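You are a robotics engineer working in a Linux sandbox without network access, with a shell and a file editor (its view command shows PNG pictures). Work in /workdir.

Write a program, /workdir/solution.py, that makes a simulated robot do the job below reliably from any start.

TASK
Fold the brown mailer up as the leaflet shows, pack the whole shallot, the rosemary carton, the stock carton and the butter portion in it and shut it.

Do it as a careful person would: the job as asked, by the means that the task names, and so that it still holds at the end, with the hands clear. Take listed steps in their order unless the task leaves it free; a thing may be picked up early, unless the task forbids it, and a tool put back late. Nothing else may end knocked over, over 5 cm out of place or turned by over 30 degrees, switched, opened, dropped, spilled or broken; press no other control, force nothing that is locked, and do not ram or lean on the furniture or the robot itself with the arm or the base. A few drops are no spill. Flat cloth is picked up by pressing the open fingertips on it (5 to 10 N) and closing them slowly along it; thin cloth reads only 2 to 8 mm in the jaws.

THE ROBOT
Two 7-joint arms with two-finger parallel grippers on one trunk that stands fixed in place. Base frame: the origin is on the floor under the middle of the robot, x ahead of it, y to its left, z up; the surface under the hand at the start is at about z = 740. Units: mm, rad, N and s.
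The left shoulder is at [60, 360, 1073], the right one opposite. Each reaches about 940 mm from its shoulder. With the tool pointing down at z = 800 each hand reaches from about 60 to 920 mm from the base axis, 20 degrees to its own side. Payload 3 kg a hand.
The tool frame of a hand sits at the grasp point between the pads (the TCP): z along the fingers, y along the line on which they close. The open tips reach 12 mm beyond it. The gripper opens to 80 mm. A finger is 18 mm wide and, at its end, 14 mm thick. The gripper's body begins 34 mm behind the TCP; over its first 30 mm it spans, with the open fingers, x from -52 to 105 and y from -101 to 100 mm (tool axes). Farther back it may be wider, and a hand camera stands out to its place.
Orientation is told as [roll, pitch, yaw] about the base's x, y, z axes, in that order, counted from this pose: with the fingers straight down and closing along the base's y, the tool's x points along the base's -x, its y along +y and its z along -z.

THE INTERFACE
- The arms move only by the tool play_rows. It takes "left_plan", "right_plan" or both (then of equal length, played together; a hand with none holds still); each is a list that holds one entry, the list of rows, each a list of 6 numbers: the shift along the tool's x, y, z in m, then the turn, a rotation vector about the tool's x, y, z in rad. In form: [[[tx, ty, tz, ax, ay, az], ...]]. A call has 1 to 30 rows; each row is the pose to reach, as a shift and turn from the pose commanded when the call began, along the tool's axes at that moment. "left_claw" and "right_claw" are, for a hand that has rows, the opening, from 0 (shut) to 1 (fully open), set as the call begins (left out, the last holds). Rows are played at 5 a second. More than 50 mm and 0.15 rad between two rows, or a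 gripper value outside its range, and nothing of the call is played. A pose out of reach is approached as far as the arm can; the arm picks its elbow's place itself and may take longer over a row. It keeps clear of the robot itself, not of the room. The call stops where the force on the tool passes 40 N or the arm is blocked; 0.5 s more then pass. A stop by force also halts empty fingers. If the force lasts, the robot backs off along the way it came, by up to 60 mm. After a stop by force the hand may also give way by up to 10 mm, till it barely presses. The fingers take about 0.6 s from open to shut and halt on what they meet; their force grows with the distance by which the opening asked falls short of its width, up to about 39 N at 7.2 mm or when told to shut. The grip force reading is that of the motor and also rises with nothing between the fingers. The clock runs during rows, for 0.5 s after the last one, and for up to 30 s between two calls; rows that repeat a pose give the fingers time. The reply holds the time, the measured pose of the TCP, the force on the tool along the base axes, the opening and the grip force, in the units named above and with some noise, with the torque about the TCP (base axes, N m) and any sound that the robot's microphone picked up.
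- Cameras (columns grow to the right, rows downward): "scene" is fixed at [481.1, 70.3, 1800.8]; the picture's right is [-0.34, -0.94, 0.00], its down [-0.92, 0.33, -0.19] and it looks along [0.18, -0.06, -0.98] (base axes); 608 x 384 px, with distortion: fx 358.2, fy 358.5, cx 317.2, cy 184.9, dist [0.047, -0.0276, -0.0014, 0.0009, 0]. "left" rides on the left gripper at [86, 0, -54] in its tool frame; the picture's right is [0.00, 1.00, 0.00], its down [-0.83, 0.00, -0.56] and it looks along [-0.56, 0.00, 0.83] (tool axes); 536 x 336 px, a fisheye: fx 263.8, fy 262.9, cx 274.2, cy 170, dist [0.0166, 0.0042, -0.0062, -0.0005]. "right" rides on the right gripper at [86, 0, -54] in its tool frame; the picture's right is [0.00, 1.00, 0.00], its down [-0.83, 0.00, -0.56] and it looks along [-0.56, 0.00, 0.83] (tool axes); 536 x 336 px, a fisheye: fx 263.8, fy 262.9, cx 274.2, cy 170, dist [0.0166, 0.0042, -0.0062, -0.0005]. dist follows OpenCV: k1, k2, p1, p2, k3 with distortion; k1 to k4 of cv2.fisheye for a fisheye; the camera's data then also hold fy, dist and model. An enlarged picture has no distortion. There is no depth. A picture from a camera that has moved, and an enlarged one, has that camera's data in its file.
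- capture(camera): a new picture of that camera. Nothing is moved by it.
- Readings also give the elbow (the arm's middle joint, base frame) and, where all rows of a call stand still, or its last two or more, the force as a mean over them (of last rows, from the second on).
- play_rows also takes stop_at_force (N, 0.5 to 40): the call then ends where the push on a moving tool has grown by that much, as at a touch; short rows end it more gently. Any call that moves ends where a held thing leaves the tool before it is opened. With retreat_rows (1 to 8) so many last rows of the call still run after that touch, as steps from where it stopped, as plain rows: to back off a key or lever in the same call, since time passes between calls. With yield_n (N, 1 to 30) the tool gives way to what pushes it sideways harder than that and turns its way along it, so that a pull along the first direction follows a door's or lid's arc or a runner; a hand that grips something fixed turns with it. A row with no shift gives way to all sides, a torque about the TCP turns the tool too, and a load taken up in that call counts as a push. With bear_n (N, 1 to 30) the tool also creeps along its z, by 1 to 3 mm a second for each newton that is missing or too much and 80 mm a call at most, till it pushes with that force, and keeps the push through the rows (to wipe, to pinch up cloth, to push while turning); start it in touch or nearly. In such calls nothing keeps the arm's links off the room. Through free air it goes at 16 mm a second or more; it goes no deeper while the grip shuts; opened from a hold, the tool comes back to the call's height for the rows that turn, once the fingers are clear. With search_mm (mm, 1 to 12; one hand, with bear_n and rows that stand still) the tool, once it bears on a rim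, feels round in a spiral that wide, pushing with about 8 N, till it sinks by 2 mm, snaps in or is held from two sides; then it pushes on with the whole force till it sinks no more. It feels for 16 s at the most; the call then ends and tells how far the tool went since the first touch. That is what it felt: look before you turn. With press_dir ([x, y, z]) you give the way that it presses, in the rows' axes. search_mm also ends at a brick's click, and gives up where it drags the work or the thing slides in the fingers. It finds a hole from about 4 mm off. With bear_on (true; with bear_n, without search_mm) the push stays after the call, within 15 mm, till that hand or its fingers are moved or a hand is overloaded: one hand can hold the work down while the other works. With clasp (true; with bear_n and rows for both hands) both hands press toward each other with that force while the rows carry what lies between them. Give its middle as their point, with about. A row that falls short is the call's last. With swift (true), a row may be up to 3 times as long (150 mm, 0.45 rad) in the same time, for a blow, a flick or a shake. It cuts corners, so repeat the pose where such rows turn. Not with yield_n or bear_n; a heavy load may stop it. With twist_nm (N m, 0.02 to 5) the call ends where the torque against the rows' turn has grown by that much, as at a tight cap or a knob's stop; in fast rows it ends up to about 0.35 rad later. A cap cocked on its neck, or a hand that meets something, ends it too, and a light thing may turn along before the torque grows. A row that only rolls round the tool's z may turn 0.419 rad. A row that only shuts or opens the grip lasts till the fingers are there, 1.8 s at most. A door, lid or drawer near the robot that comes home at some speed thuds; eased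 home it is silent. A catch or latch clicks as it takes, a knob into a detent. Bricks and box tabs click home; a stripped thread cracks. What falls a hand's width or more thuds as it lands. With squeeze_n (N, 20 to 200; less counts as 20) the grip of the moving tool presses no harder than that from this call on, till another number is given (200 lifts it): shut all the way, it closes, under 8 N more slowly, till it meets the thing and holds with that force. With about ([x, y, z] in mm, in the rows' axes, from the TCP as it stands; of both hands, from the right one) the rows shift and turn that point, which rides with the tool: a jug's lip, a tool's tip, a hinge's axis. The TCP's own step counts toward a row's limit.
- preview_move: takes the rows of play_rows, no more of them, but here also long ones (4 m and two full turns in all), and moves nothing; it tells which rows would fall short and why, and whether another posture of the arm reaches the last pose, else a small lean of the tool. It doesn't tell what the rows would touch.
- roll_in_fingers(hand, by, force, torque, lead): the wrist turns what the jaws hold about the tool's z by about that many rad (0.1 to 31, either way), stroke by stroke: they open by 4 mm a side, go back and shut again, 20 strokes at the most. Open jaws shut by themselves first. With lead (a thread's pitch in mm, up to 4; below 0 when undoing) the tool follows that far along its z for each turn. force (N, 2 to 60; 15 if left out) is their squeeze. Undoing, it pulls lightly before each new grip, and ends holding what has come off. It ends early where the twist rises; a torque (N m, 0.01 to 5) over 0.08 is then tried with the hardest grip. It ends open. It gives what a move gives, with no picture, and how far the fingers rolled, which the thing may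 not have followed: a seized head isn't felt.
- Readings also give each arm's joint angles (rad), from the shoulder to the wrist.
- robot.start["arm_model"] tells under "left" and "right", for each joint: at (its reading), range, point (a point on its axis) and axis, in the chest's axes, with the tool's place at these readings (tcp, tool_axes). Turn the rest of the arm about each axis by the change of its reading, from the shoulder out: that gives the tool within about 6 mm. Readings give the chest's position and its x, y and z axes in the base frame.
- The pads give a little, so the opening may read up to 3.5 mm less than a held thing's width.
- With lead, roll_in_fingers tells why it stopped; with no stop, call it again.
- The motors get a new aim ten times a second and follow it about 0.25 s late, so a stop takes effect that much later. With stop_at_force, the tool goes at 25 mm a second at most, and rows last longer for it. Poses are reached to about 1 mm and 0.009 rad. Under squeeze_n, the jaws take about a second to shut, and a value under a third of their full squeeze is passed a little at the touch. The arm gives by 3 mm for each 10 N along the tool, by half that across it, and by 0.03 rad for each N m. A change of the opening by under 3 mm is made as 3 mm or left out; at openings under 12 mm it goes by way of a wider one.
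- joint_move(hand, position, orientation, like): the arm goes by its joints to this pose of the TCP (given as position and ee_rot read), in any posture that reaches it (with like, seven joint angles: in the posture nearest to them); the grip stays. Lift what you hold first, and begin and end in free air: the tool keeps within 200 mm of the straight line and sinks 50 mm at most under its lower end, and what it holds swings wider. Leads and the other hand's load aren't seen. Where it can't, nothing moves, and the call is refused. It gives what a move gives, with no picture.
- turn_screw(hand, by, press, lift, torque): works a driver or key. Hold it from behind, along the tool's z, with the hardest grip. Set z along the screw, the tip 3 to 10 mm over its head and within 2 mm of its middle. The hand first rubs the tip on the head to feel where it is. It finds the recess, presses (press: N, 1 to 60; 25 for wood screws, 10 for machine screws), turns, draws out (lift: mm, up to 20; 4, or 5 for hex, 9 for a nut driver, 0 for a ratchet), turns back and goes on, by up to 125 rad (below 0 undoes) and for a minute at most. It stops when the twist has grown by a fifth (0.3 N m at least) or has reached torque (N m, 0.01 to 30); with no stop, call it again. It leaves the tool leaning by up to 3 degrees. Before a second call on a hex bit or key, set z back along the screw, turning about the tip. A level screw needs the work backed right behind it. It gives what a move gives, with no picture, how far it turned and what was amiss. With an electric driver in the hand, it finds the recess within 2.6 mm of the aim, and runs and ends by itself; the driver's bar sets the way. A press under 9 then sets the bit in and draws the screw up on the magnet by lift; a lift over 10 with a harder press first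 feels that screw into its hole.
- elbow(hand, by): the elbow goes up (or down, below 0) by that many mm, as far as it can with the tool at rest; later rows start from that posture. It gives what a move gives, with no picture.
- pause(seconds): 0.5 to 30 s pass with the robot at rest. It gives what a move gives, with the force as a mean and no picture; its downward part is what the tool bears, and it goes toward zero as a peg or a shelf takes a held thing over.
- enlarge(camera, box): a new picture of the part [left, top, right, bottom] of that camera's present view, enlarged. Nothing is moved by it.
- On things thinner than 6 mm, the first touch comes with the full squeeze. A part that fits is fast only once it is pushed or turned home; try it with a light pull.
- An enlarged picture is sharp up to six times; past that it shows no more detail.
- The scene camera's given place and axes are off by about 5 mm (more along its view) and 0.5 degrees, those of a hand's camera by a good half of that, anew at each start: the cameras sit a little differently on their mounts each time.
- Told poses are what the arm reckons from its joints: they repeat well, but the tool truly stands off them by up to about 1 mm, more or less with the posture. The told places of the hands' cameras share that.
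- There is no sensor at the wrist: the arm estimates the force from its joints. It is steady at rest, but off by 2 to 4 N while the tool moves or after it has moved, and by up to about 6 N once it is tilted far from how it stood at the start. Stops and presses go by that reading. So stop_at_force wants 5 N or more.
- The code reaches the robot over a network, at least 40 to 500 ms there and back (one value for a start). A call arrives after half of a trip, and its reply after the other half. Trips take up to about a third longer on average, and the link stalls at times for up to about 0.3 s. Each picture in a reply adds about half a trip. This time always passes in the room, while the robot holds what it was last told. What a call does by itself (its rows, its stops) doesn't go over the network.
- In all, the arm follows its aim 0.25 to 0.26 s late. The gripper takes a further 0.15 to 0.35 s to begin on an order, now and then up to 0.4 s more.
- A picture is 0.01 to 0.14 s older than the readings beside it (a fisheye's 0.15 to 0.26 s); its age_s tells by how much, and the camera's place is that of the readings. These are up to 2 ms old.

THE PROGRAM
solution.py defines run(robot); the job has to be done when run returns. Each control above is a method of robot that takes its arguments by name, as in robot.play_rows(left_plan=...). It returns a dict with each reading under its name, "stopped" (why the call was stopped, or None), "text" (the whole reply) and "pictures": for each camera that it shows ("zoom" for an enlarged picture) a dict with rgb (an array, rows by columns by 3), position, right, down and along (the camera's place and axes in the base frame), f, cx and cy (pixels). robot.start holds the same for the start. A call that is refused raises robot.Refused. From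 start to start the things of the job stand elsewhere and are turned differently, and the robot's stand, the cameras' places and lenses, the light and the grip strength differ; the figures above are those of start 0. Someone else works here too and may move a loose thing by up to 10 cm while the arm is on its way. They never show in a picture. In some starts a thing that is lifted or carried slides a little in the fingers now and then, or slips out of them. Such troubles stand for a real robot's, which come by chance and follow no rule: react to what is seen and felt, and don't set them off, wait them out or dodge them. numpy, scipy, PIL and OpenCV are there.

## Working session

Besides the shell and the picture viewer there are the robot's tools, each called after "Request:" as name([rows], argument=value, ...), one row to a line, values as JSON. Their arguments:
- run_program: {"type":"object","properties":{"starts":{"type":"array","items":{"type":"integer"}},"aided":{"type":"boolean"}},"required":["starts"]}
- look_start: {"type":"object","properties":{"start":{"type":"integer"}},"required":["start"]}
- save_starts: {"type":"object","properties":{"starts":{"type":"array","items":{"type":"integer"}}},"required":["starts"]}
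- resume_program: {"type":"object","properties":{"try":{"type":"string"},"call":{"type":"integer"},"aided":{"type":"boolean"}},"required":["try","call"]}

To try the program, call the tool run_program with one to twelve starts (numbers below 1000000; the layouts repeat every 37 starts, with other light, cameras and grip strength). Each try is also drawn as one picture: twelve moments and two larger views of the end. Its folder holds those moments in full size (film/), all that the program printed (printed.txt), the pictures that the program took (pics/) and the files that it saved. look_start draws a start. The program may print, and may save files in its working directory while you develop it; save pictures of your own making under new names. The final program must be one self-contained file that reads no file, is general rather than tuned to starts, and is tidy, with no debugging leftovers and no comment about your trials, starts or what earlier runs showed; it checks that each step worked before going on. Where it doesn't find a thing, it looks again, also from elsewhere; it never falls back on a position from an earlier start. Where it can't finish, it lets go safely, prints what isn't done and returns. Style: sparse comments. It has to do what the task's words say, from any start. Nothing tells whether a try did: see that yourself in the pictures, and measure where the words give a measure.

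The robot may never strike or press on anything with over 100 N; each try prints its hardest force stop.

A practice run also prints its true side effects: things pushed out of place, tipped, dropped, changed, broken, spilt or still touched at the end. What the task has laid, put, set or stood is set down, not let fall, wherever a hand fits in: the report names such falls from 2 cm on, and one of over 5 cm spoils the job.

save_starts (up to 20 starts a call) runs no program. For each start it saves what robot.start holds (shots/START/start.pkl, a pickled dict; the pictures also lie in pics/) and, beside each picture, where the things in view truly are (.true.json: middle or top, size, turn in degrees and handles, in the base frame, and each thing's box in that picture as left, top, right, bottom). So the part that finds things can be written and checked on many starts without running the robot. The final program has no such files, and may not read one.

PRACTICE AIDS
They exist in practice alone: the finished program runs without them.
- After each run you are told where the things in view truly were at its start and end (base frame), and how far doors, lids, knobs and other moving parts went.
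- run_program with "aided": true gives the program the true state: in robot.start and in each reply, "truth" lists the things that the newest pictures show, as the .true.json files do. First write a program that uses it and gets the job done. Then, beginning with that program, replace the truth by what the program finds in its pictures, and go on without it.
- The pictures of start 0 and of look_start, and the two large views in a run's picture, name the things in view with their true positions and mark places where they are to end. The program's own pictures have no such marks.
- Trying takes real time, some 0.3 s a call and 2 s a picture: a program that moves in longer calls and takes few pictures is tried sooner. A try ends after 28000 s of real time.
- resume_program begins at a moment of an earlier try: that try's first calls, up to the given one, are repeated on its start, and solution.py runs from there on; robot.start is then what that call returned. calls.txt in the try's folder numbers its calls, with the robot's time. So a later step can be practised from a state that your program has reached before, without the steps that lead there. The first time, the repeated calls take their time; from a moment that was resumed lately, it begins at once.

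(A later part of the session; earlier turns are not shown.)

```bash
cd /workdir; cat src/a_geom.py src/b_vision.py
```

```text
"""Fold the mailer, pack the four groceries and shut it."""
import re

import cv2
import numpy as np
from numpy.linalg import inv, norm
from scipy.spatial.transform import Rotation

TABLE = 740.0
CARD = 3.2
SIDE = {'left': 1, 'right': -1}
DOWN = np.diag([-1.0, 1.0, -1.0])


class Failed(Exception):
    """A step could not be completed."""


# Geometry: millimetres and degrees, poses as 4 x 4 matrices.

def cos(a):
    return np.cos(np.radians(a))


def sin(a):
    return np.sin(np.radians(a))


def wrap(a, period=360):
    return (a + period / 2) % period - period / 2


def turn(x=0.0, y=0.0, z=0.0):
    return cv2.Rodrigues(np.radians([float(x), float(y), float(z)]))[0]


def turn_of(R):
    return Rotation.from_matrix(R).as_rotvec(degrees=True)


def pose(p, R=None):
    T = np.eye(4)
    T[:3, 3] = p
    if R is not None:
        T[:3, :3] = R
    return T


def axes(x, z):
    z = np.asarray(z, float) / norm(z)
    x = np.asarray(x, float) - z * np.dot(x, z)
    x /= norm(x)
    return np.c_[x, np.cross(z, x), z]


def moved(T, points):
    return np.asarray(points, float) @ T[:3, :3].T + T[:3, 3]


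def on_table(x, y, yaw=0.0):
    return pose([x, y, TABLE], turn(z=yaw))


def yaw_of(T):
    return np.degrees(np.arctan2(T[1, 0], T[0, 0]))


def above(x, y, height, yaw=0.0, pitch=0.0):
    return pose([x, y, TABLE + height], turn(z=yaw) @ turn(y=pitch) @ DOWN)


def up(T, d):
    return pose([0, 0, d]) @ T


def back(T, d):
    return T @ pose([0, 0, -d])


def apart(A, B):
    return norm(A[:3, 3] - B[:3, 3]), norm(turn_of(A[:3, :3].T @ B[:3, :3]))


def blend(A, B, t):
    R = A[:3, :3] @ turn(*turn_of(A[:3, :3].T @ B[:3, :3]) * t)
    return pose(A[:3, 3] + (B[:3, 3] - A[:3, 3]) * t, R)


def direct(A, B, n=5):
    return [blend(A, B, t) for t in np.linspace(0, 1, n + 1)]


def steps(keys, n):
    """n even steps from each key to the next, without the first key."""
    keys = np.asarray(keys, float)
    return [a + (b - a) * t for a, b in zip(keys, keys[1:]) for t in np.arange(1, n + 1) / n]


def grid(*ranges):
    return np.stack(np.meshgrid(*ranges, indexing='ij'), -1).reshape(-1, len(ranges)).astype(float)


def rectangle(u0, u1, v0, v1):
    return [(u0, v0), (u1, v0), (u1, v1), (u0, v1)]


def depth_in(outline, points):
    """How far each point lies inside a convex outline (negative outside)."""
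    a = np.asarray(outline, float)
    e = np.roll(a, -1, 0) - a
    d = np.asarray(points)[:, None, :2] - a
    cross = (e[:, 0] * d[..., 1] - e[:, 1] * d[..., 0]) / norm(e, axis=1)
    return np.maximum(cross.min(1), (-cross).min(1))


# The mailer's frame: origin under the middle of its floor, u to the right, v toward the lid.
# Side s is -1 (left) or 1 (right). A crease is given by a point on it and its outward normal.

def crease(u, v, nu, nv, angle):
    p = np.array([u, v, CARD / 2])
    R = turn(nv * angle, -nu * angle)
    return pose(p - R @ p, R)


def panel_table():
    ear = [(105, 72), (169, 72), (169, 114), (145, 127), (105, 130)]
    wing = [(97, 133.5), (107, 136), (124.5, 150), (140, 172.5), (150.3, 191), (150.3, 240.5), (97, 259.3)]
    flap = [(-92, 266.6), (92, 266.6), (92, 305), (86, 317), (72, 323), (-72, 323), (-86, 317), (-92, 305)]
    table = {
        'floor': (None, (0, 0, 0, 0), rectangle(-108.2, 108.2, -69, 69)),
        'front': ('floor', (0, -69, 0, -1), rectangle(-105, 105, -132, -69)),
        'back': ('floor', (0, 69, 0, 1), rectangle(-105, 105, 69, 132.2)),
        'lid': ('back', (0, 132.2, 0, 1), rectangle(-97, 97, 132.2, 266.6)),
        'flap': ('lid', (0, 266.6, 0, 1), flap)}
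    for s in (-1, 1):
        for name, parent, u, outline in (
                ('front ear', 'front', 105, [(u, -v) for u, v in ear]),
                ('back ear', 'back', 105, ear),
                ('wing', 'lid', 97, wing),
                ('outer', 'floor', 108.2, rectangle(108.2, 171.3, -70, 70)),
                ('top', ('outer', s), 171.3, rectangle(171.3, 178, -66.5, 66.5)),
                ('inner', ('top', s), 178, [(178, -66), (239, -63), (239, 63), (178, 66)])):
            table[name, s] = parent, (s * u, 0, s, 0), [(s * a, b) for a, b in outline]
    return table


PANELS = panel_table()


def fold(name, angle):
    return crease(*PANELS[name][1], angle)


class Shape:
    """Flat slabs, sampled along their rims and over their faces. The state holds x, y, yaw and angles."""

    def __init__(self, outlines, thickness, spacing):
        self.thickness = thickness
        self.rims, self.faces = [], []
        for outline in outlines:
            a = np.asarray(outline, float)
            rim = [p + (q - p) * (k + 0.5) / n
                   for p, q in zip(a, np.roll(a, -1, 0))
                   for n in [max(1, round(norm(q - p) / spacing))] for k in range(n)]
            self.rims.append(np.c_[rim, np.zeros(len(rim))])
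            cells = grid(*[np.arange(lo + spacing, hi, 2 * spacing) for lo, hi in zip(a.min(0), a.max(0))])
            cells = cells[depth_in(a, cells) > 0] if len(cells) else cells
            self.faces.append(np.c_[cells, np.full(len(cells), thickness / 2)])
        ends = np.cumsum([0] + [len(rim) for rim in self.rims])
        self.spans = [np.arange(a, b) for a, b in zip(ends, ends[1:])]
        self.next = np.concatenate([np.roll(span, -1) for span in self.spans])
        self.prior = np.concatenate([np.roll(span, 1) for span in self.spans])

    def frames(self, state):
        return [up(frame_of(state), state.get('rise', 0))]

    def rim(self, state):
        """The lower and the upper rim points, 2 x n x 3."""
        frames = self.frames(state)
        return np.array([np.concatenate([moved(T, rim + [0, 0, z]) for T, rim in zip(frames, self.rims)])
                         for z in (0, self.thickness)])

    def face(self, state):
        return np.concatenate([moved(T, face) for T, face in zip(self.frames(state), self.faces)])


class Blank(Shape):
    def frames(self, state):
        placed = {None: frame_of(state)}
        for name, (parent, _, _) in PANELS.items():
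            placed[name] = placed[parent] @ fold(name, state[name]) if state.get(name) else placed[parent]
        return [placed[name] for name in PANELS]


def frame_of(state):
    return on_table(state['x'], state['y'], state['yaw'])


def placed_at(state, M):
    return {**state, 'x': M[0, 3], 'y': M[1, 3], 'yaw': yaw_of(M)}


def locked_creases(s):
    return {'front': 90, 'back': 89, ('front ear', s): 90, ('back ear', s): 90,
            ('outer', s): 90, ('top', s): 81, ('inner', s): 99}


MAILER = Blank([outline for _, _, outline in PANELS.values()], CARD, 7)
GOODS = {'butter': (75, 38, 22), 'rosemary': (120, 45, 22), 'stock': (88, 34, 22), 'shallot': (54, 34, 31)}


# Vision. Colours are told relative to the table's: warmth is log(R / B), green and light likewise.

def ramp(x, lo, hi):
    return np.clip((x - lo) / (hi - lo), 0, 1)


COLOURS = {
    'table': lambda w, g, l: (w < 0.17) & (np.abs(g) < 0.1),
    'card': lambda w, g, l: (w > 0.55) & (w < 1.05) & (g > -0.035) & (g < 0.11),
    'shallot': lambda w, g, l: (w > 0.7) & (g < -0.035),
    'rosemary': lambda w, g, l: (w < 0.7) & (g > 0.13),
    'stock': lambda w, g, l: (w > 0.8) & (g > 0.15),
    'butter': lambda w, g, l: (w > 0.25) & (w < 0.55) & (np.abs(g - 0.02) < 0.06) & (l > -0.35)}
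POSSIBLE, LIKELY, SURE = 0.3, 0.7, 1.1


class Camera:
    """What is learnt about one camera: the error of its mount and the table's colour in it."""

    def __init__(self, name):
        self.name = name
        self.error = np.zeros(6)
        self.tint = None


class View:
    def __init__(self, camera, picture):
        self.camera, self.picture = camera, picture
        self.told = pose(picture['position'], np.c_[picture['right'], picture['down'], picture['along']])
        self.rgb = cv2.GaussianBlur(picture['rgb'].astype(np.float32), (0, 0), 0.7) + 2
        r, g, b = np.log(self.rgb).transpose(2, 0, 1)
        colour = np.dstack([r - b, g - (r + b) / 2, (r + g + b) / 3])
        cloth = self.read(colour, grid(range(350, 760, 8), range(-480, 480, 8), [TABLE]))
        cloth = cloth[np.isfinite(cloth[:, 0]) & (cloth[:, 2] > 3.3)]
        if camera.tint is None:
            camera.tint = np.median(cloth[cloth[:, 0] <= np.percentile(cloth[:, 0], 45)], 0)
        plain = cloth[np.abs(cloth[:, 0] - camera.tint[0]) < 0.1, 2]
        light = np.median(plain) if len(plain) > 50 else camera.tint[2]
        self.colour = (colour - [*camera.tint[:2], light]).transpose(2, 0, 1)
        self.bright = colour[..., 2] > 2.7
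        self.masks = {}

    def place(self, error=None):
        error = self.camera.error if error is None else error
        return self.told @ pose(error[:3], turn(*error[3:]))

    def project(self, points, error=None):
        c = self.picture
        x, y, z = np.moveaxis(moved(inv(self.place(error)), points), -1, 0)
        if c.get('model') == 'fisheye':
            r = np.hypot(x, y) + 1e-9
            angle = np.minimum(np.arctan2(r, z), 1.6)
            scale = angle * np.polyval(np.r_[c['dist'][::-1], 1], angle ** 2) / r
            u, v = x * scale, y * scale
        else:
            u, v = x / np.maximum(z, 1), y / np.maximum(z, 1)
            if c.get('dist') is not None:
                k1, k2, p1, p2, k3 = c['dist']
                r2 = np.minimum(u * u + v * v, 2)
                scale = np.polyval([k3, k2, k1, 1], r2)
                u, v = (u * scale + 2 * p1 * u * v + p2 * (r2 + 2 * u * u),
                        v * scale + 2 * p2 * u * v + p1 * (r2 + 2 * v * v))
        return np.stack([c['f'] * u + c['cx'], c.get('fy', c['f']) * v + c['cy']], -1)

    def read(self, image, points):
        return pixels(image, self.project(points))

    def mask(self, *kinds):
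        if kinds not in self.masks:
            shown = np.any([COLOURS[kind](*self.colour) for kind in kinds], 0) & self.bright
            self.masks[kinds] = shown.astype(np.float32)
        return self.masks[kinds]

    def solid(self, kind):
        """The mask without specks and lettering."""
        return closed(cv2.morphologyEx(self.mask(kind), cv2.MORPH_OPEN, np.ones((3, 3))))

    def shows(self, points, *kinds):
        return self.read(self.mask(*kinds), points) > 0.5


def pixels(image, uv):
    """Interpolated image values; NaN outside the picture."""
    flat = np.clip(uv.reshape(-1, 2), -9, 9999).astype(np.float32)
    padded = np.r_[flat, np.zeros((-len(flat) % 1024 or 1024, 2), np.float32)].reshape(-1, 1024, 2)
    values = cv2.remap(image.astype(np.float32, copy=False), padded, None, cv2.INTER_LINEAR, borderValue=[np.nan] * 4)
    return values.reshape(-1, *image.shape[2:])[:len(flat)].reshape(*uv.shape[:-1], *image.shape[2:])


def silhouette(shape, view, uv):
    cover = np.zeros(view.rgb.shape[:2], np.uint8)
    corners = np.round(np.clip(uv, -3000, 3000) * 8).astype(np.int32)
    for span in shape.spans:
        for mix in (0, 0.5, 1):
            outline = corners[0, span] + np.round(mix * (corners[1, span] - corners[0, span])).astype(np.int32)
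            cv2.fillPoly(cover, [outline], 1, shift=3)
    return cover


def find_edges(shape, state, view, kind, reach):
    """Pairs outline points of the shape with the nearest step from its colour to the ground's."""
    rim = shape.rim(state)
    uv = view.project(rim)
    middle = uv.mean(0)
    normal = (middle[shape.next] - middle[shape.prior])[:, ::-1] * [1, -1]
    normal /= norm(normal, axis=1, keepdims=True) + 1e-9
    for span in shape.spans:
        normal[span] *= np.sign(((middle[span] - middle[span].mean(0)) * normal[span]).sum(1, keepdims=True))
    level = ((uv[1] - uv[0]) * normal).sum(1) > 0
    outer = np.where(level[:, None], uv[1], uv[0])
    cover = silhouette(shape, view, uv)
    index = np.flatnonzero((pixels(cover, outer + 3 * normal) < 0.1) & (pixels(cover, outer + 6 * normal) < 0.1))
    if not len(index):
        return index, np.zeros(0), np.zeros((0, 2)), np.zeros((0, 2)), 0
    outer, normal, level = outer[index], normal[index], level[index].astype(int)
    per_mm = view.picture['f'] / norm(rim[0, index] - view.told[:3, 3], axis=1)
    limit = np.maximum(2.0, reach * per_mm)
    t = np.arange(-np.ceil(limit.max()) - 5, np.ceil(limit.max()) + 5.1, 0.5)
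    line = outer[:, None] + t[:, None] * normal[:, None]
    own = view.mask(kind) if kind == 'card' else closed(view.mask(kind))
    ground = view.mask('table') if kind == 'card' else view.mask('table', 'card') * (1 - own)
    inside, outside = np.nan_to_num(pixels(own, line)), np.nan_to_num(pixels(ground, line))
    before = np.mean([np.roll(inside, k, 1) for k in (3, 5, 7)], 0)
    after = np.mean([np.roll(outside, -k, 1) for k in (4, 6, 8)], 0)
    step = (before > 0.6) & (after > 0.6) & (np.abs(t) <= limit[:, None])
    step &= np.roll(outside, -2, 1) + np.roll(inside, 1, 1) > 0.5
    nearest = np.where(step, np.abs(t), 1e9).argmin(1)
    found = step[np.arange(len(index)), nearest]
    wrong = (inside[:, (t > 2) & (t < 5)].mean(1) > 0.7) | (outside[:, (t < -2) & (t > -5)].mean(1) > 0.7)
    window = np.clip(nearest[:, None] + np.arange(-9, 10), 0, len(t) - 1)
    around = np.take_along_axis(line, window[..., None], 1)
    if kind == 'card':
        rgb = np.nan_to_num(pixels(view.rgb, around))
        excess = rgb[..., 0] - np.exp(view.camera.tint[0]) * rgb[..., 2]
        low, high = excess[:, -3:].mean(1, keepdims=True), excess[:, :3].mean(1, keepdims=True)
        share = np.clip((excess - low) / np.maximum(high - low, 1), 0, 1)
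    else:
        share = (np.take_along_axis(inside, window, 1) + 1 - np.take_along_axis(outside, window, 1)) / 2
    offset = t[nearest] - 4.75 + 0.5 * share.sum(1)
    seen = outer + offset[:, None] * normal
    return index[found], level[found], normal[found], seen[found], int((wrong & ~found).sum())


def closed(mask):
    return cv2.morphologyEx(mask, cv2.MORPH_CLOSE, cv2.getStructuringElement(cv2.MORPH_ELLIPSE, (9, 9)))


def fit(shape, state, doubt, views, kind='card', reaches=(25, 15, 8, 4, 2.5), calibrate=False):
    """Fits the entries of the state named in doubt (their prior spreads) to the outlines seen.

    Returns the new state, the spread left in each entry, and the share and number of outline points that agree.
    """
    keys = list(doubt)
    cameras = list({view.camera.name: view.camera for view in views}.values()) if calibrate else []
    spread = np.array([doubt[key] for key in keys], float)
    for camera in cameras:
        spread = np.r_[spread, np.repeat([3, 0.3], 3) * (1.7 if camera.name == 'scene' else 1)]
    start = np.r_[[state.get(key, 0.0) for key in keys], np.zeros(6 * len(cameras))]
    x = np.concatenate([start[:len(keys)]] + [camera.error for camera in cameras])

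    def state_of(values):
        return {**state, **dict(zip(keys, values))}

    for reach in reaches:
        pairs = [find_edges(shape, state_of(x), view, kind, reach) for view in views]
        rims = [shape.rim(state_of(x))] + [shape.rim(state_of(x + 0.1 * e)) for e in np.eye(len(x))[:len(keys)]]
        rows, misses, weights = [], [], []
        for view, (index, level, normal, seen, _) in zip(views, pairs):
            def miss(rim, error=None):
                return ((view.project(rim[level, index], error) - seen) * normal).sum(1) * mm
            if len(index):
                mm = norm(rims[0][0, index] - view.told[:3, 3], axis=1) / view.picture['f']
                now = miss(rims[0])
                J = np.zeros((len(index), len(x)))
                J[:, :len(keys)] = np.array([miss(rim) - now for rim in rims[1:]]).T / 0.1
                if calibrate:
                    k = len(keys) + 6 * cameras.index(view.camera)
                    J[:, k:k + 6] = np.array([miss(rims[0], view.camera.error + 0.02 * e) - now
                                              for e in np.eye(6)]).T / 0.02
                rows.append(J)
                misses.append(now)
                weights.append(0.25 / (0.5 + (0.6 * mm) ** 2))
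        if not rows:
            return state, dict(doubt), 0.0, 0
        J, now, weight = np.concatenate(rows), np.concatenate(misses), np.concatenate(weights)
        change = np.zeros(len(x))
        for _ in range(4):
            w = weight / (1 + ((now + J @ change) / (0.35 * reach)) ** 2)
            H = J.T @ (w[:, None] * J) + np.diag(spread ** -2.0)
            change = -np.linalg.solve(H, J.T @ (w * now) + (x - start) / spread ** 2)
        x = x + change
        for k, camera in enumerate(cameras):
            camera.error = x[len(keys) + 6 * k:][:6]
    agree = len(now)
    return state_of(x), dict(zip(keys, np.sqrt(np.diag(inv(H))))), agree / (agree + sum(p[4] for p in pairs)), agree


def search(shape, state, views, kind, radius, step, yaws):
    """The place near the given one where the shape covers the most of its colour and the least table."""
    body = moved(inv(frame_of(state)), shape.face(state))
    body = body[::max(1, len(body) // 150)]
    span = np.arange(-radius - norm(body, axis=1).max() - 2 * step, radius + norm(body, axis=1).max() + 2 * step, step)
    shifts = grid(*[np.arange(-(radius // step), radius // step + 1)] * 2).astype(int)
    heights, layer = np.unique(np.round(body[:, 2] / 12) * 12 + shape.thickness / 2, return_inverse=True)
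    cells = grid(heights + TABLE, span + state['x'], span + state['y'])[:, [1, 2, 0]]
    votes = sum(np.nan_to_num(view.read(view.mask(kind) - view.mask('table'), cells)) for view in views)
    votes = votes.reshape(len(heights), len(span), len(span))
    best = -np.inf, state
    for yaw in state['yaw'] + np.asarray(yaws):
        cell = np.round((body @ turn(z=yaw).T - span[0])[:, :2] / step).astype(int)
        score = votes[layer, cell[:, 0] + shifts[:, :1], cell[:, 1] + shifts[:, 1:]].sum(1)
        score -= 1e-3 * norm(shifts, axis=1)
        dx, dy = shifts[score.argmax()] * step
        if score.max() > best[0]:
            best = score.max(), {**state, 'x': state['x'] + dx, 'y': state['y'] + dy, 'yaw': yaw}
    return best[1]


def scan(state, key, angles, views):
    """The crease angle at which the mailer's outline explains the pictures best; ties go to the expected one."""
    scores = np.zeros(len(angles))
    for k, angle in enumerate(angles):
        rim = MAILER.rim({**state, key: angle})
        for view in views:
            mm = norm(rim.mean((0, 1)) - view.told[:3, 3]) / view.picture['f']
            cover = silhouette(MAILER, view, view.project(rim)) > 0
            scores[k] += (view.mask('card')[cover].sum() - view.mask('table')[cover].sum()) * mm ** 2
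    return angles[np.argmax(scores - 4 * np.abs(np.asarray(angles) - state.get(key, 0)))]


def find_item(name, views, x=550, y=0, radius=700):
    """The best-fitting place of a grocery, lying on its face or on its side, with the score of that fit."""
    length, width, height = GOODS[name]
    xs, ys = (np.arange(max(lo, c - radius), min(hi, c + radius), 4.0) for c, lo, hi in ((x, 130, 960), (y, -720, 720)))
    cells = grid(xs, ys, [TABLE + 0.7 * height])
    layers = np.array([view.read(view.solid(name), cells).reshape(len(xs), len(ys)) for view in views])
    agreement = np.nansum(layers, 0) / (np.isfinite(layers).sum(0) + 1)
    spots = []
    blobs = list((layers > 0.5).astype(np.uint8))
    disc = cv2.getStructuringElement(cv2.MORPH_ELLIPSE, (7, 7))
    for layer in blobs + [cv2.morphologyEx(layer, cv2.MORPH_OPEN, disc) for layer in blobs]:
        _, _, stats, centres = cv2.connectedComponentsWithStats(layer)
        for area, (j, i) in zip(stats[1:, 4] * 16 / (length * width), centres[1:].astype(int)):
            if 0.3 < area < 2.6 and np.hypot(xs[i], ys[j]) < 940:
                spots.append((abs(np.log(area / 1.1)) - 2 * agreement[i, j], np.array([xs[i], ys[j]])))
    best, tried = {'x': x, 'y': y, 'score': 0}, []
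    for _, spot in sorted(spots, key=lambda entry: entry[0]):
        if len(tried) < (8 if best['score'] > SURE else 24) and all(norm(spot - other) > 25 for other in tried):
            tried.append(spot)
            for size in [(length, width, height)] + [(length, height, width)] * (name != 'shallot'):
                best = max(best, fit_item(name, size, views, *spot), key=lambda item: item['score'])
    return best


def fit_item(name, size, views, x, y):
    length, width, height = size
    state = {'name': name, 'size': size, 'x': x, 'y': y, 'yaw': 0.0}
    if name == 'shallot':
        shape = Shape([[(25 * cos(a), 16.5 * sin(a)) for a in range(0, 360, 15)]], 10, 3)
        state['rise'] = 10.5
    else:
        shape = Shape([rectangle(-length / 2, length / 2, -width / 2, width / 2)], height, 4)
    state = search(shape, state, views, name, 21, 3, range(0, 180, 8))
    state, _, share, count = fit(shape, state, {'x': 10, 'y': 10, 'yaw': 15}, views, name, (10, 6, 4, 3))
    face = shape.face(state)
    seen = [(np.nan_to_num(view.read(view.mask(name), face)).mean(), len(find_edges(shape, state, view, name, 3)[0]))
            for view in views]
    filled = sum(fill * n for fill, n in seen) / max(count, 1)
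    support = count / (0.55 * len(shape.next))
    return {**state, 'score': share ** 2 * ramp(filled, 0.2, 0.55) * min(support, support ** 0.5)}


class Room:
    """A map of the table: where it is bare, and how high the things on it stand."""
    CELL = 6.0

    def __init__(self, views, mailer, items):
        self.xs, self.ys = np.arange(100, 1100, self.CELL), np.arange(-760, 760, self.CELL)
        cells = grid(self.xs, self.ys, [TABLE])
        open_to = [np.maximum(view.mask('table') * (view.colour[2] > -0.9),
                              cv2.dilate(silhouette(MAILER, view, view.project(MAILER.rim(mailer))), np.ones((5, 5))))
                   for view in views]
        hidden, self.height = np.ones(len(cells), bool), np.zeros(len(cells))
        for z in range(0, 130, 16):
            for view, image in zip(views, open_to):
                hidden[hidden] = ~(view.read(image, cells[hidden] + [0, 0, z]) > 0.7)
            self.height[hidden] = z + 16
        self.height = self.height.reshape(len(self.xs), len(self.ys))
        for item in items:
            self.height[self.draw([footprint(item, 12)])] = 0
        taken = cv2.morphologyEx((self.height > 0).astype(np.uint8), cv2.MORPH_OPEN, np.ones((2, 2)))
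        middle = np.abs(self.ys) < 400
        edge = np.median(self.xs[(taken[:, middle] == 0).argmax(0)])
        self.bare = (taken == 0) & (self.xs > edge + 12)[:, None]
        self.height[(taken == 0) | (self.xs < edge + 24)[:, None]] = 0
        # Leaflets are wide and lean back.
        far = ((self.height > 0) & (self.xs > edge + 420)[:, None]).astype(np.uint8)
        blobs = cv2.connectedComponents(far)[1]
        behind = np.isin(blobs, blobs[cv2.morphologyEx(far, cv2.MORPH_OPEN, np.ones((15, 25))) > 0])
        self.height[behind] = (20 + 1.4 * self.CELL * np.cumsum(behind, 0))[behind]
        self.depth = self.xs[behind[:, np.abs(self.ys) < 260].any(1)].min(initial=self.xs[-1])

    def cells(self, points):
        index = np.round((np.asarray(points)[:, :2] - [self.xs[0], self.ys[0]]) / self.CELL).astype(int)
        return np.clip(index, 0, [len(self.xs) - 1, len(self.ys) - 1])

    def draw(self, outlines):
        image = np.zeros((len(self.xs), len(self.ys)), np.uint8)
        for outline in outlines:
            cv2.fillConvexPoly(image, self.cells(outline)[:, ::-1].astype(np.int32), 1)
        return image > 0

    def relief(self, items=()):
        height = self.height.copy()
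        for item in items:
            height[self.draw([footprint(item)])] = item['size'][2] + 4
        return cv2.dilate(height, np.ones((3, 3)))

    def clashes(self, relief, points):
        height = relief[tuple(self.cells(points).T)]
        return int(((height > 0) & (points[:, 2] - TABLE < height + 4)).sum())


def footprint(item, margin=0):
    a, b = item['size'][0] / 2 + margin, item['size'][1] / 2 + margin
    return moved(frame_of(item), [(u, v, 0) for u, v in rectangle(-a, a, -b, b)])
```

```bash
cd /workdir; cat dev/wrap.py; cat dev/build.py; cat dev/h_drag.py; sed -n 316,326p src/f_job.py; tail -n 40 runs/091_start60/log.txt | cut -c1-220; cat runs/091_start60/printed.txt | tail -n 30
```

```text
# ---- development wrapper
import builtins, json, pickle, zlib, base64, time as _time, traceback, sys
_LOG=open('log.txt','w',buffering=1); _TR=open('trace.jsonl','w',buffering=1)
J=None; _N=[0]; _T0=_time.time()
def print(*a): builtins.print(f"[{_N[0]} {J.rig.readings['time']:.0f}]" if J else '',*a,file=_LOG)
SHORT={'front wall':'front','back wall':'back','lid':'lid','tuck flap':'flap'}
for _s,_n in ((-1,'left'),(1,'right')):
    SHORT.update({f'{_n} front ear':('front ear',_s),f'{_n} back ear':('back ear',_s),f'{_n} outer wall':('outer',_s),f'{_n} wall top':('top',_s),f'{_n} inner wall':('inner',_s),f'{_n} lid wing':('wing',_s)})
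TN={'butter':'butter portion','rosemary':'rosemary carton','stock':'stock carton','shallot':'whole shallot'}
def _short(k): return k if isinstance(k,str) else 'LR'[k[1]>0]+''.join(w[0] for w in k[0].split())
def _truth(): return {t['name']:t for t in J.rig.readings.get('truth',[])}
def _tframe():
    t=_truth()
    if 'brown mailer' not in t: return None
    m=t['brown mailer']; c=np.array(m['centre'],float); a=m['yaw']
    loc={'left outer wall':(-108.2,0),'right outer wall':(108.2,0),'front wall':(0,-69),'back wall':(0,69)}
    for k,l in (('left inner wall',(-178,0)),('right inner wall',(178,0)),('lid',(0,132.2)),('tuck flap',(0,266.6))):
        if 'brown mailer '+k in t and abs(t['brown mailer '+k]['pivot'][2]-741.6)<1.5: loc[k]=l
    A=[(0,0)];B=[c[:2]]
    for k,l in loc.items():
        if 'brown mailer '+k in t: A.append(l); B.append(t['brown mailer '+k]['pivot'][:2])
    A=np.array(A,float);B=np.array(B,float)
    if len(A)>2:
        a0=A-A.mean(0); b0=B-B.mean(0); a=np.degrees(np.arctan2((a0[:,0]*b0[:,1]-a0[:,1]*b0[:,0]).sum(),(a0*b0).sum()))
        c[:2]=B.mean(0)-turn(z=a)[:2,:2]@A.mean(0)
    return on_table(c[0],c[1],a)
def _tang(): t=_truth(); return {v:t['brown mailer '+k]['now'] for k,v in SHORT.items() if 'brown mailer '+k in t}
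def _state():
    b=J.box
    if not b: return ''
    M=_tframe(); A=_tang(); s='(%.0f %.0f %.0f)'%(b['x'],b['y'],b['yaw'])
    if M is not None: d=inv(M)@J.M; s+=' err(%.1f %.1f %.1f)'%(d[0,3],d[1,3],yaw_of(d))
    return s+' '+' '.join(f"{_short(k)}={b.get(k,0):.0f}"+(f"/{A[k]:.0f}" if k in A else '') for k in PANELS if b.get(k) or abs(A.get(k,0))>2)
def _where():
    f=sys._getframe(); L=[]
    while f:
        if isinstance(f.f_locals.get('self'),Job) and f.f_code.co_name not in ('work','both','attempt','<lambda>','<listcomp>','view'): L.append(f'{f.f_code.co_name}:{f.f_lineno}')
        f=f.f_back
    return '<'.join(L[:3])
def _notes(r): return ' / '.join(l for l in r['text'].split('\n') if not l.startswith(('left_','right_','time','chest')) and 'joints allow' not in l)
_call=Rig.call
def call(self,control,**k):
    r=_call(self,control,**k); _N[0]+=1
    if J:
        R=self.readings; t=_truth(); M=_tframe()
        _TR.write(json.dumps(dict({k:v for k,v in R.items() if k.startswith(('left_','right_','time'))},n=_N[0],c=control,at=_where(),note=_notes(r),
            box={str(k):v for k,v in (J.box or {}).items()},err={n:c.error.tolist() for n,c in J.cameras.items()},
            tm=None if M is None else [M[0,3],M[1,3],yaw_of(M),t['brown mailer']['centre'][2]],ta={_short(k):v for k,v in _tang().items()},
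            ti={n:t[k]['centre']+[t[k]['yaw'],t[k].get('tilt')] for n,k in TN.items() if k in t}),default=float)+'\n')
        if control not in('capture','enlarge') and (r['stopped'] or 'heard' in r['text'] or 'out of reach' in r['text']) and 'as much as was asked' not in r['text']: print('  !',_where(),_notes(r)[:150])
    return r
Rig.call=call
_fit=fit; _last=[None]
def fit(*a,**k): r=_fit(*a,**k); _last[0]=r; return r
_observe=Job.observe
def observe(self,*a,**k):
    try: r=_observe(self,*a,**k)
    finally: L=_last[0]; print('  obs',_where().replace('observe:','').split('<',1)[-1],'sh%.2f n%d sp%.1f'%(L[2],L[3],max(L[1]['x'],L[1]['y'],3*L[1]['yaw'])),_state())
    return r
Job.observe=observe
_find=find_item
def find_item(name,views,*a,**k):
    r0=_find(name,views,*a,**k); t=_truth().get(TN[name]); r=r0 if r0['score'] else None
    e='' if not(r and t) else 'err(%.1f %.1f %.0f)'%(r['x']-t['centre'][0],r['y']-t['centre'][1],wrap(r['yaw']-t['yaw'],180))
    if J.planner or not r or (t and np.hypot(r['x']-t['centre'][0],r['y']-t['centre'][1])>3): print('  item',name,r and '(%.0f %.0f %.0f) w%d sc%.2f'%(r['x'],r['y'],r['yaw'],r['size'][1],r['score']),e)
    return r0
_inhand=Job.in_hand
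def in_hand(self,hand,*a):
    r=_inhand(self,hand,*a); t=_truth().get(TN[hand.holds]); T=hand.at()
    print('  inhand',hand.holds,np.round(r,1),t and np.round((T[:2,3]-t['centre'][:2])@T[:2,0],1)); return r
Job.in_hand=in_hand
_li=Job.look_inside
def look_inside(self,hand):
    r=_li(self,hand); t=_truth(); M=_tframe()
    print('  inside',' '.join(f"{n} {4*len(c)/np.prod(GOODS[n][:2]):.2f} {np.percentile(c,(1,99),0).T.round().astype(int).tolist()}"+(str(moved(inv(M),t[TN[n]]['centre']).round().astype(int).tolist()) if TN[n] in t and M is not None else '') for n,c in r.items())); return r
Job.look_inside=look_inside
def _save(k):
    d={a:v for a,v in J.__dict__.items() if a not in('rig','hands','scene','planner','lead','room','cameras')}
    d=dict(job=d,lead=J.lead.name,room=J.room.__dict__,cams={n:c.__dict__ for n,c in J.cameras.items()},hands={h.name:(h.aim,h.holds,h.adrift) for h in J.hands},k=k,n=_N[0],
           start={a:v for a,v in J.rig.robot.start.items() if a in('arm_model','chest position','chest axes')},time=J.rig.readings['time'])
    open(f'ck{k}.txt','w').write(base64.b64encode(zlib.compress(pickle.dumps(d))).decode())
def run(robot):
    global J
    ck=CK and pickle.loads(zlib.decompress(base64.b64decode(CK)))
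    if ck:
        for a,v in ck['start'].items(): robot.start.setdefault(a,v)
    J=job=Job(robot); k0=0
    try:
        if ck:
            job.__dict__.update(ck['job']); job.locked=ck['job'].get('locked',[s for s in(-1,1) if job.angle(('outer',s))>80]); job.lead=getattr(job.rig,ck['lead']); job.room=Room.__new__(Room); job.room.__dict__.update(ck['room']); job.planner=Planner(job.hands,job.room)
            for n in job.items: job.items[n]['name']=n
            for n,c in ck['cams'].items(): job.cameras[n].__dict__.update(c)
            for h in job.hands: h.aim,h.holds,h.adrift=ck['hands'][h.name]
            k0=ck['k']; _N[0]=ck['n']; job.scene=job.view('scene')
        hook(job)
        for k,(name,step) in enumerate(job.steps()):
            if k<k0: continue
            if k>UPTO: return
            t=_time.process_time(); print(f'== {k} {name}')
            if not job.try_to(job.attempt,step): print('NOT DONE',name); return
            _save(k+1); print(f'   ok cpu{_time.process_time()-t:.0f} real{_time.time()-_T0:.0f}',_state())
        job.withdraw(); print('DONE',_state())
    except Exception: print(traceback.format_exc())
def hook(job): pass
"""build.py final | build.py UPTO [rundir step] [hookfile]"""
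import sys,glob,pickle,zlib,base64,re,py_compile
s=''.join(open(f).read() for f in sorted(glob.glob('/workdir/src/[a-f]_*.py')))
a=sys.argv[1:]
if a[0]!='final':
    hook=a.pop() if a[-1].endswith('.py') else None
    ck=''
    if len(a)>1:
        d=glob.glob('/workdir/runs/'+a[1]+'*')[0]; ck=open(f'{d}/ck{a[2]}.txt').read(); c=pickle.loads(zlib.decompress(base64.b64decode(ck))); print(d,'n',c['n'],'time',c['time'])
        for l in open(d+'/calls.txt'):
            if re.match(r'\s*(%d|%d|%d)\b'%(c['n']-1,c['n'],c['n']+1),l): print(l.strip()[:100])
    s+=open('/workdir/dev/wrap.py').read()+f'UPTO={a[0]}\nCK={ck!r}\n'+(open(hook).read() if hook else '')
open('/workdir/solution.py','w').write(s); py_compile.compile('/workdir/solution.py',doraise=True)
def hook(job):
    h=job.rig.right; job.rig.patience=9
    def pos(n):
        job.view('left'); job.view('right'); t=_truth().get(TN[n]); M=_tframe()
        return (moved(inv(job.M),t['centre']).round(1).tolist() if t else None, M is not None and (inv(job.M)@M)[:2,3].round(1).tolist())
    h.travel(job.M @ [tip(12,-20,290,270), tip(12,10,25,270)],0,(0,20))
    def trial(n,v,d,mode,N,opening=0,lean=0):
        p=pos(n)[0]; u=p[0]; v=p[1] if v is None else v
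        at=(0,0,12)
        job.work({h: tip(u,v,60,270,lean)},opening=opening); job.work({h: tip(u,v,36,270,lean)},hold=1)
        job.work({h: tip(u,v,18,270,lean)}, speed=2, stop_at_force=5)
        try:
            if mode=='bear': h.move(pose(job.M[:3,0]*d) @ h.aim, speed=2, bear_n=N); h.aim=h.at()
            else:
                h.press(h.aim, np.array([0,0,N])); h.move(pose(job.M[:3,0]*d) @ h.aim, speed=2,hold=1)
        except Failed as e: print(e)
        F=h.read('wrist_force').round(0); z=h.at()[2,3]-752
        h.move(up(h.aim,60)); print(n,mode,N,opening,lean,'d',d,'F',F,'z%.1f'%z,p,'->',pos(n))
    job.work({h: tip(12,10,110,270)})
    trial('butter',11,14,'bear',4)
    trial('butter',11,-14,'pos',5)
    trial('butter',11,14,'pos',12)
    trial('butter',11,-14,'pos',6,8)
    job.work({h: tip(0,-20,130,270)})
    job.work({h: tip(330,-20,130,270)})
    trial('stock',None,14,'bear',4)
    trial('stock',None,-14,'pos',6)
    trial('stock',None,14,'pos',12)
    raise Failed('end')
    def look_inside(self, hand):
        """The groceries seen in the mailer, each with the spots that it covers."""
        hand.travel(self.M @ [tip(0, 10, 290, 270), tip(0, -20, 25, 270)], 80, (0, 20))
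        view = self.view(hand.name)
        cells = grid(range(-98, 99, 2), range(-66, 67, 2), [24])
        spots = {name: cells[view.read(view.solid(name), moved(self.M, cells)) > 0.5, :2] for name in self.begun}
        return {name: covered for name, covered in spots.items() if 4 * len(covered) > 0.2 * np.prod(GOODS[name][:2])}

    def nudge(self, hand, covered):
        """Slides a grocery away from where the tuck flap and the wings go in, if it lies there."""
        low, high = np.percentile(covered, (1, 99), 0)
[313 659]    ok cpu2 real1541 (460 -1 -89) err(0.9 -1.0 0.0) front=90 back=89 Lfe=90 Lbe=90/90 Lo=90/90 Lt=81/81 Li=99 Rfe=83/81 Rbe=81/79
[313 659] == 8 roll and lock a side wall
[320 668]   obs confirm:1323<pinch:1583 sh0.97 n380 sp0.3 (459 -0 -88) err(0.8 -1.9 0.2) front=90/89 back=89/89 Lfe=90/90 Lbe=90/90 Lo=90/90 Lt=81/81 Li=99/98 Rfe=84 Rbe=82
[327 676]   obs confirm:1323<hold:1694 sh1.00 n204 sp0.4 (459 0 -89) err(0.4 -1.0 0.1) front=90/89 back=89/89 Lfe=90/90 Lbe=90/90 Lo=90/90 Lt=81/81 Li=99/98 Rfe=84/81 Rbe=83
[339 702]   obs raise_side:1773<fold_side:1731 sh0.99 n135 sp0.6 (458 1 -89) err(1.5 -1.2 -0.4) front=90/90 back=89 Lfe=90/90 Lbe=90 Lo=90/90 Lt=81/81 Li=99/98 Rfe=82/87 Rbe=81/85 Ro=48/47 Rt=18/22 Ri=0/6
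[350 735]   ! move:1804<lock_side:1816<fold_side:1746 heard: click, click / stops so far: 2, the hardest at 40 N
[360 749]   obs fold_side:1751 sh0.98 n188 sp0.4 (458 0 -89) err(0.0 -1.1 0.1) front=90/90 back=89/89 Lfe=90/90 Lbe=90/90 Lo=90/90 Lt=81/81 Li=99/98 Rfe=90/90 Rbe=90 Ro=90 Rt=81/81 Ri=99/99
[360 749]    ok cpu1 real1780 (458 0 -89) err(0.0 -1.1 0.1) front=90/90 back=89/89 Lfe=90/90 Lbe=90/90 Lo=90/90 Lt=81/81 Li=99/98 Rfe=90/90 Rbe=90 Ro=90 Rt=81/81 Ri=99/99
[360 749] == 9 pack the butter
[367 761]   item butter (560 -376 0) w38 sc1.35 err(-0.6 0.2 0)
[373 771]   inhand butter 18.5 18.9
[376 774]   obs confirm:1323<put_in:1466 sh1.00 n321 sp0.3 (458 1 -88) err(0.6 -0.6 0.2) front=90/90 back=89/89 Lfe=90 Lbe=90 Lo=90 Lt=81/81 Li=99 Rfe=90 Rbe=90/90 Ro=90/90 Rt=81/81 Ri=99/99
[385 786]   inside butter 0.96 [[-6, 30], [-6, 66]][13, 30, 14]
[386 789]    ok cpu2 real1830 (458 1 -88) err(0.5 -1.6 0.2) front=90 back=89 Lfe=90 Lbe=90/90 Lo=90/90 Lt=81/81 Li=99/98 Rfe=90 Rbe=90 Ro=90/90 Rt=81/81 Ri=99/99
[386 789] == 10 pack the rosemary
[390 794]   item rosemary (498 376 0) w45 sc1.35 err(-2.7 0.2 0)
[396 804]   inhand rosemary -1.0 1.8
[397 806]   ! put_in:1465<pack:1439 stops so far: 2, the hardest at 40 N / stopped in row 7 (left hand): the held thing left the tool; the commanded pose is now the measured one
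[397 806] Trouble: stopped in row 7 (left hand): the held thing left the tool; the commanded pose is now the measured one
[407 818]   obs 2009 sh1.00 n390 sp0.4 (458 1 -88) err(1.1 -1.8 0.1) front=90 back=89 Lfe=90 Lbe=90/90 Lo=90/90 Lt=81/81 Li=99/98 Rfe=90 Rbe=90 Ro=90/90 Rt=81/81 Ri=99/99
[409 821]   inside rosemary 0.69 [[-94, -34], [-66, 0]][-54, -43, 54] butter 0.94 [[-6, 30], [-6, 64]][13, 30, 14]
[410 824]   ! nudge:1492<pack:1444 stops so far: 3, the hardest at 40 N / stopped in row 8 (left hand): the force on the tool passed its limit at 40 N (the readings are from after the s
[410 824] Trouble: stopped in row 8 (left hand): the force on the tool passed its limit at 40 N (the readings are from after the stop); the commanded pose is now the measured one
[421 837]   obs 2009 sh1.00 n399 sp0.4 (455 1 -88) err(1.3 -2.3 -0.2) front=90 back=89 Lfe=90 Lbe=90/90 Lo=90/90 Lt=81/81 Li=99/98 Rfe=90 Rbe=90 Ro=90/90 Rt=81/81 Ri=99/99
[423 841]   inside rosemary 0.69 [[-94, -34], [-66, 2]][-54, -44, 54] butter 0.97 [[-6, 30], [-8, 64]][13, 30, 14]
[424 843]   ! nudge:1492<pack:1444 stops so far: 4, the hardest at 40 N / stopped in row 8 (left hand): the force on the tool passed its limit at 40 N (the readings are from after the s
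[424 843] Trouble: stopped in row 8 (left hand): the force on the tool passed its limit at 40 N (the readings are from after the stop); the commanded pose is now the measured one
[435 856]   obs 2009 sh1.00 n395 sp0.4 (454 2 -88) err(1.0 -2.3 0.0) front=90 back=89 Lfe=90 Lbe=90/90 Lo=90/90 Lt=81/81 Li=99/98 Rfe=90 Rbe=90 Ro=90/90 Rt=81/81 Ri=99/98
[437 860]   inside rosemary 0.69 [[-96, -34], [-66, 0]][-55, -43, 54] butter 0.96 [[-6, 30], [-8, 64]][13, 30, 14]
[445 871]   inside rosemary 0.70 [[-92, -33], [-66, 2]][-53, -40, 53] butter 0.99 [[-6, 30], [-12, 62]][13, 29, 14]
[446 874]   ! nudge:1492<pack:1444 stops so far: 5, the hardest at 40 N / stopped in row 8 (left hand): the force on the tool passed its limit at 40 N (the readings are from after the s
[446 874] Trouble: stopped in row 8 (left hand): the force on the tool passed its limit at 40 N (the readings are from after the stop); the commanded pose is now the measured one
[457 886]   obs 2009 sh1.00 n394 sp0.4 (451 3 -87) err(1.1 -2.7 -0.1) front=90 back=89 Lfe=90 Lbe=90/90 Lo=90/90 Lt=81/82 Li=99/98 Rfe=90 Rbe=90 Ro=90/90 Rt=81/81 Ri=99/98
[459 890]   inside rosemary 0.74 [[-94, -32], [-66, 6]][-53, -41, 53] butter 0.97 [[-6, 30], [-8, 66]][13, 28, 14]
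[467 901]   inside rosemary 0.75 [[-90, -30], [-66, 8]][-52, -38, 51] butter 0.97 [[-6, 30], [-10, 62]][13, 29, 14]
[475 912]   inside rosemary 0.74 [[-90, -30], [-66, 8]][-52, -37, 51] butter 0.96 [[-6, 30], [-12, 62]][13, 29, 14]
[476 915]   ! nudge:1492<pack:1444 stops so far: 6, the hardest at 40 N / stopped in row 8 (left hand): the force on the tool passed its limit at 40 N (the readings are from after the s
[476 915] Trouble: stopped in row 8 (left hand): the force on the tool passed its limit at 40 N (the readings are from after the stop); the commanded pose is now the measured one
[485 928] Trouble: stopped in row 8 (left hand): the force on the tool passed its limit at 40 N (the readings are from after the stop); the commanded pose is now the measured one
[485 928] NOT DONE pack the rosemary
```

```bash
cd /workdir; sed -n 380,402p runs/091_start60/calls.txt | cut -c1-200; cat dev/mock.py; ls runs/091_start60 runs/092*
```

```text
380 779.9 s play_rows
381 781.3 s play_rows
382 782.8 s play_rows
383 784.6 s play_rows
384 786.0 s play_rows
385 786.1 s capture
386 789.0 s play_rows
387 791.4 s joint_move
388 792.9 s joint_move
389 794.3 s play_rows
390 794.4 s capture
391 795.9 s play_rows
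392 798.3 s play_rows
393 800.5 s play_rows
394 802.5 s play_rows
395 803.7 s play_rows
396 803.8 s capture
397 805.8 s play_rows
398 806.9 s pause
399 807.9 s play_rows
400 809.5 s play_rows
401 810.7 s play_rows
402 811.5 s play_rows
exec(open('/workdir/dev/vt.py').read())
import pickle,os,builtins
N={'butter':'butter portion','rosemary':'rosemary carton','stock':'stock carton','shallot':'whole shallot'}
BOXES=np.array([[[-24,-104,-115],[24,104,-34]],[[-52,-16,-85],[-28,16,-44]],[[76,-16,-85],[113,16,-48]],[[24,-8,-100],[80,8,-68]],[[-45,-45,-260],[45,45,-105]],[[-30,-92,-165],[30,92,-115]],[[-10,-60,-34],[10,60,12]]],float)
PTS=np.concatenate([block(B[0,0],B[1,0],B[0,1],B[1,1],B[0,2],B[1,2],22) for B in BOXES])
def hand_gap(A,B):
    if norm(A[:3,3]-B[:3,3])>480: return 300
    return min(norm(np.maximum(0,np.maximum(X[0]-P,P-X[1])),axis=1).min() for T in (inv(A)@B,inv(B)@A) for P in [moved(T,PTS)] for X in BOXES)
def box_gap(T,box,w,parts=BODY):
    P=moved(T,parts); best=(1e9,None)
    for (n,(_,_,o)),F in zip(PANELS.items(),MAILER.frames(box)):
        Q=moved(inv(F),P); d=np.hypot(np.minimum(depth_in(o,Q),0),Q[:,2]-1.6).min()-1.6
        best=min(best,(d,str(n)))
    return best
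class Fake:
    class Refused(Exception): pass
    def __init__(s,i):
        s.start=pickle.load(open(f'/workdir/shots/{i}/start.pkl','rb')); s.r={k:v for k,v in s.start.items() if k.startswith(('left_','right_'))}
        s.arm={h:Arm(s.start,h) for h in SIDE}; s.q={h:np.degrees(s.r[h+'_joint angles']) for h in SIDE}
        s.T={h:pose(s.r[h+'_position'],Rotation.from_euler('xyz',s.r[h+'_ee_rot']).as_matrix()@DOWN) for h in SIDE}; s.t=0; s.n=0; s.job=None; s.reset(); s.verbose=False; s.heard=''
    def reset(s): s.worst={}
    def note(s,k,v,tag=''):
        if v<s.worst.get(k,(1e9,))[0]:
            f=sys._getframe(); L=[]
            while f:
                if 'f_job' in f.f_code.co_filename and f.f_code.co_name not in('work','both','attempt','try_to','run','<lambda>'): L.append(f'{f.f_code.co_name}:{f.f_lineno}')
                f=f.f_back
            s.worst[k]=(round(v),str(tag)+'@'+'<'.join(L[:2]))
    def audit(s,hs):
        for h in hs:
            a=s.arm[h]; m=np.minimum(s.q[h]-a.range[:,0],a.range[:,1]-s.q[h]); s.note('slack',a.slack(s.q[h]),h[0]+'q%d'%(np.argmin(m)+1))
            j=s.job
            if j.room:
                P=moved(s.T[h],np.r_[BODY,fingers(s.r[h+'_grip_width'])]); s.note('clash',-j.room.clashes(j.planner.relief,P),h[0])
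                if s.T[h][2,3]<TABLE+330 and s.verbose: s.note('box',*box_gap(s.T[h],j.box,0))
                if s.T[h][2,3]<TABLE+330 and s.verbose and s.free: s.note('tipbox',*box_gap(s.T[h],j.box,0,fingers(s.r[h+'_grip_width'])))
                low=P[P[:,2]<TABLE+40]
                if len(low) and s.verbose: s.note('lowy',335-np.abs(low[:,1]).max(),h[0])
        if all(np.isfinite(s.q[h]).all() for h in SIDE): s.note('arm',arm_gap(*[s.arm[h].bones(s.q[h]) for h in SIDE]))
        s.note('hand',hand_gap(s.T['left'],s.T['right']))
    def reply(s):
        for h in SIDE:
            s.r[h+'_position']=s.T[h][:3,3].tolist(); s.r[h+'_ee_rot']=Rotation.from_matrix(s.T[h][:3,:3]@DOWN).as_euler('xyz').tolist(); s.r[h+'_joint angles']=np.radians(s.q[h]).tolist()
        s.n+=1; s.t+=0.8; return dict(s.r,text='heard: click, click',stopped=None)
    def play_rows(s,**k):
        hs=[h for h in SIDE if h+'_plan' in k]; T0=dict(s.T); R={h:np.array(k[h+'_plan'][0]) for h in hs}; n=len(R[hs[0]]); assert 1<=n<=30 and all(len(R[h])==n for h in hs)
        json.dumps(k); s.free='travel' in [f.f_code.co_name for f in frames()]
        for h in hs:
            if h+'_claw' in k:
                c=k[h+'_claw']; assert 0<=c<=1; s.r[h+'_grip_width']=max(c*80,s.thing)
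        for i in range(n):
            for h in hs:
                T=T0[h]@pose(R[h][i,:3]*1000,turn(*np.degrees(R[h][i,3:]))); d,a=apart(T,s.T[h]); assert d<=50 and a<=8.59,(d,a)
                s.T[h]=T; q=s.arm[h].solve(T,s.q[h])
                if not np.isfinite(q).all(): s.note('slack',-99,h[0])
                else: s.q[h]=q
            if i%2==0 or i==n-1: s.audit(hs)
        s.t+=n*0.2; return s.reply()
    thing=3
    def joint_move(s,hand,position,orientation,like):
        q0=s.q[hand]; q1=np.degrees(like); s.free=True
        for t in np.linspace(0,1,9)[1:]: s.q[hand]=q0+(q1-q0)*t; s.T[hand]=s.arm[hand].forward(s.q[hand])[0]; s.audit([hand])
        s.T[hand]=pose(position,Rotation.from_euler('xyz',orientation).as_matrix()@DOWN); s.t+=2.5+np.abs(q1-q0).max()/60; s.swings+=1; return s.reply()
    swings=0
    def pause(s,seconds): s.t+=seconds; return s.reply()
def frames():
    f=sys._getframe()
    while f: yield f; f=f.f_back
Hand.feel=lambda s,T,d,depth: 0
def room_of(i):
    p=f'/tmp/room{i}.pkl'
    T=truth(i); box=placed_at({},tframe(T)); items={n:dict(x=T[k]['centre'][0],y=T[k]['centre'][1],yaw=T[k]['yaw'],size=GOODS[n]) for n,k in N.items() if k in T}
    c=sorted(glob.glob(f'/workdir/runs/08[1-9]_start{i}/ck1.txt')+glob.glob(f'/workdir/runs/09*_start{i}/ck1.txt'))
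    if c:
        import zlib,base64; c=pickle.loads(zlib.decompress(base64.b64decode(open(c[-1]).read()))); r=Room.__new__(Room); r.__dict__.update(c['room']); return c['job']['box'],c['job']['items'],r
    d=sorted(glob.glob(f'/workdir/runs/07[23]_start{i}'))
    if d: V=load(d[-1])[1]; V=V[:3]+V[4:8]
    else: V=[View(Camera(n),loadpic(f'/workdir/shots/{i}/pics/000_{n}.png')) for n in ('scene','left','right')]
    return box,items,Room(V,box,items.values())
class Mock(Job):
    def view(s,n): s.rig.robot.t+=0.4; s.pics+=1
    pics=0
    def survey(s):
        s.sweep(430,360,320,0,25); s.sweep(540,260,270,-90,10); s.sweep(640,230,260,-165,0)
        s.box,s.items,s.room=room_of(s.i); s.planner=Planner(s.hands,s.room)
        for n in s.items: s.items[n].update(name=n,score=2)
        T=truth(s.i)
        for n,k in N.items():
            if k in T and abs(s.items[n]['y']-T[k]['centre'][1])>50: s.items[n].update(x=T[k]['centre'][0],y=T[k]['centre'][1],yaw=T[k]['yaw'],size=GOODS[n])
    def observe(s,*u): s.view(0); s.view(0); return 0
    def pick(s,name,offset=0,*a):
        global find_item
        find_item=lambda n,*a: dict(s.items[n],score=2); s.rig.robot.thing=s.items[name]['size'][1]; s.off=offset
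        try: return Job.pick(s,name,offset,*a)
        finally: s.rig.robot.thing=3
    def in_hand(s,h): return s.off
    def look_inside(s,h): h.travel(s.M @ [tip(0, 10, 290, 270), tip(0, -20, 25, 270)], 80, (0, 20)); return {n:np.zeros((5,2)) for n in s.begun}
    def park(s,n,needed): a=s.items[n]; t=time.process_time(); Job.park(s,n,needed); b=s.items[n]; print('   park',n,'cpu%.1f'%(time.process_time()-t),[round(a[k]) for k in ('x','y','yaw')],[round(b[k]) for k in ('x','y','yaw')])
    def shove(s,p,d): print('   shove',d,list(p.values())); Job.shove(s,p,d)
    def lift_edge(s,h,u,f): print('   front',h.name,u,f); Job.lift_edge(s,h,u,f)
    def drag(s,h,sd,pl): print('   drag',h.name,sd,round(yaw_of(pl[0])),np.round(pl[-1][:2,3])); Job.drag(s,h,sd,pl)
def mock(i,upto=99,verbose=False):
    F=Fake(i); F.verbose=verbose; j=Mock(F); j.i=i; F.job=j; print('start',i)
    for k,(name,step) in enumerate(j.steps()):
        if k>upto: break
        F.reset(); t0=time.time()
        try: step()
        except Failed as e: print('   FAILED',name,e); break
        lim=dict(slack=10,clash=0,arm=0,hand=40,box=8,tipbox=25,lowy=0)
        bad={k:v for k,v in F.worst.items() if v[0]<lim[k]}
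        if bad or verbose: print('  ',name,f't={F.t:.0f} n={F.n} sw={F.swings} pics={j.pics}',bad)
    return j
if __name__=='__main__':
    for i in eval(sys.argv[1]): mock(i,int(sys.argv[2]),len(sys.argv)>3)
runs/091_start60:
calls.txt
ck1.txt
ck10.txt
ck2.txt
ck3.txt
ck4.txt
ck5.txt
ck6.txt
ck7.txt
ck8.txt
ck9.txt
film
film.png
log.txt
pics
printed.txt
solution.py
trace.jsonl

runs/092_start60:
calls.txt
film
film.png
log.txt
pics
printed.txt
solution.py
trace.jsonl
```

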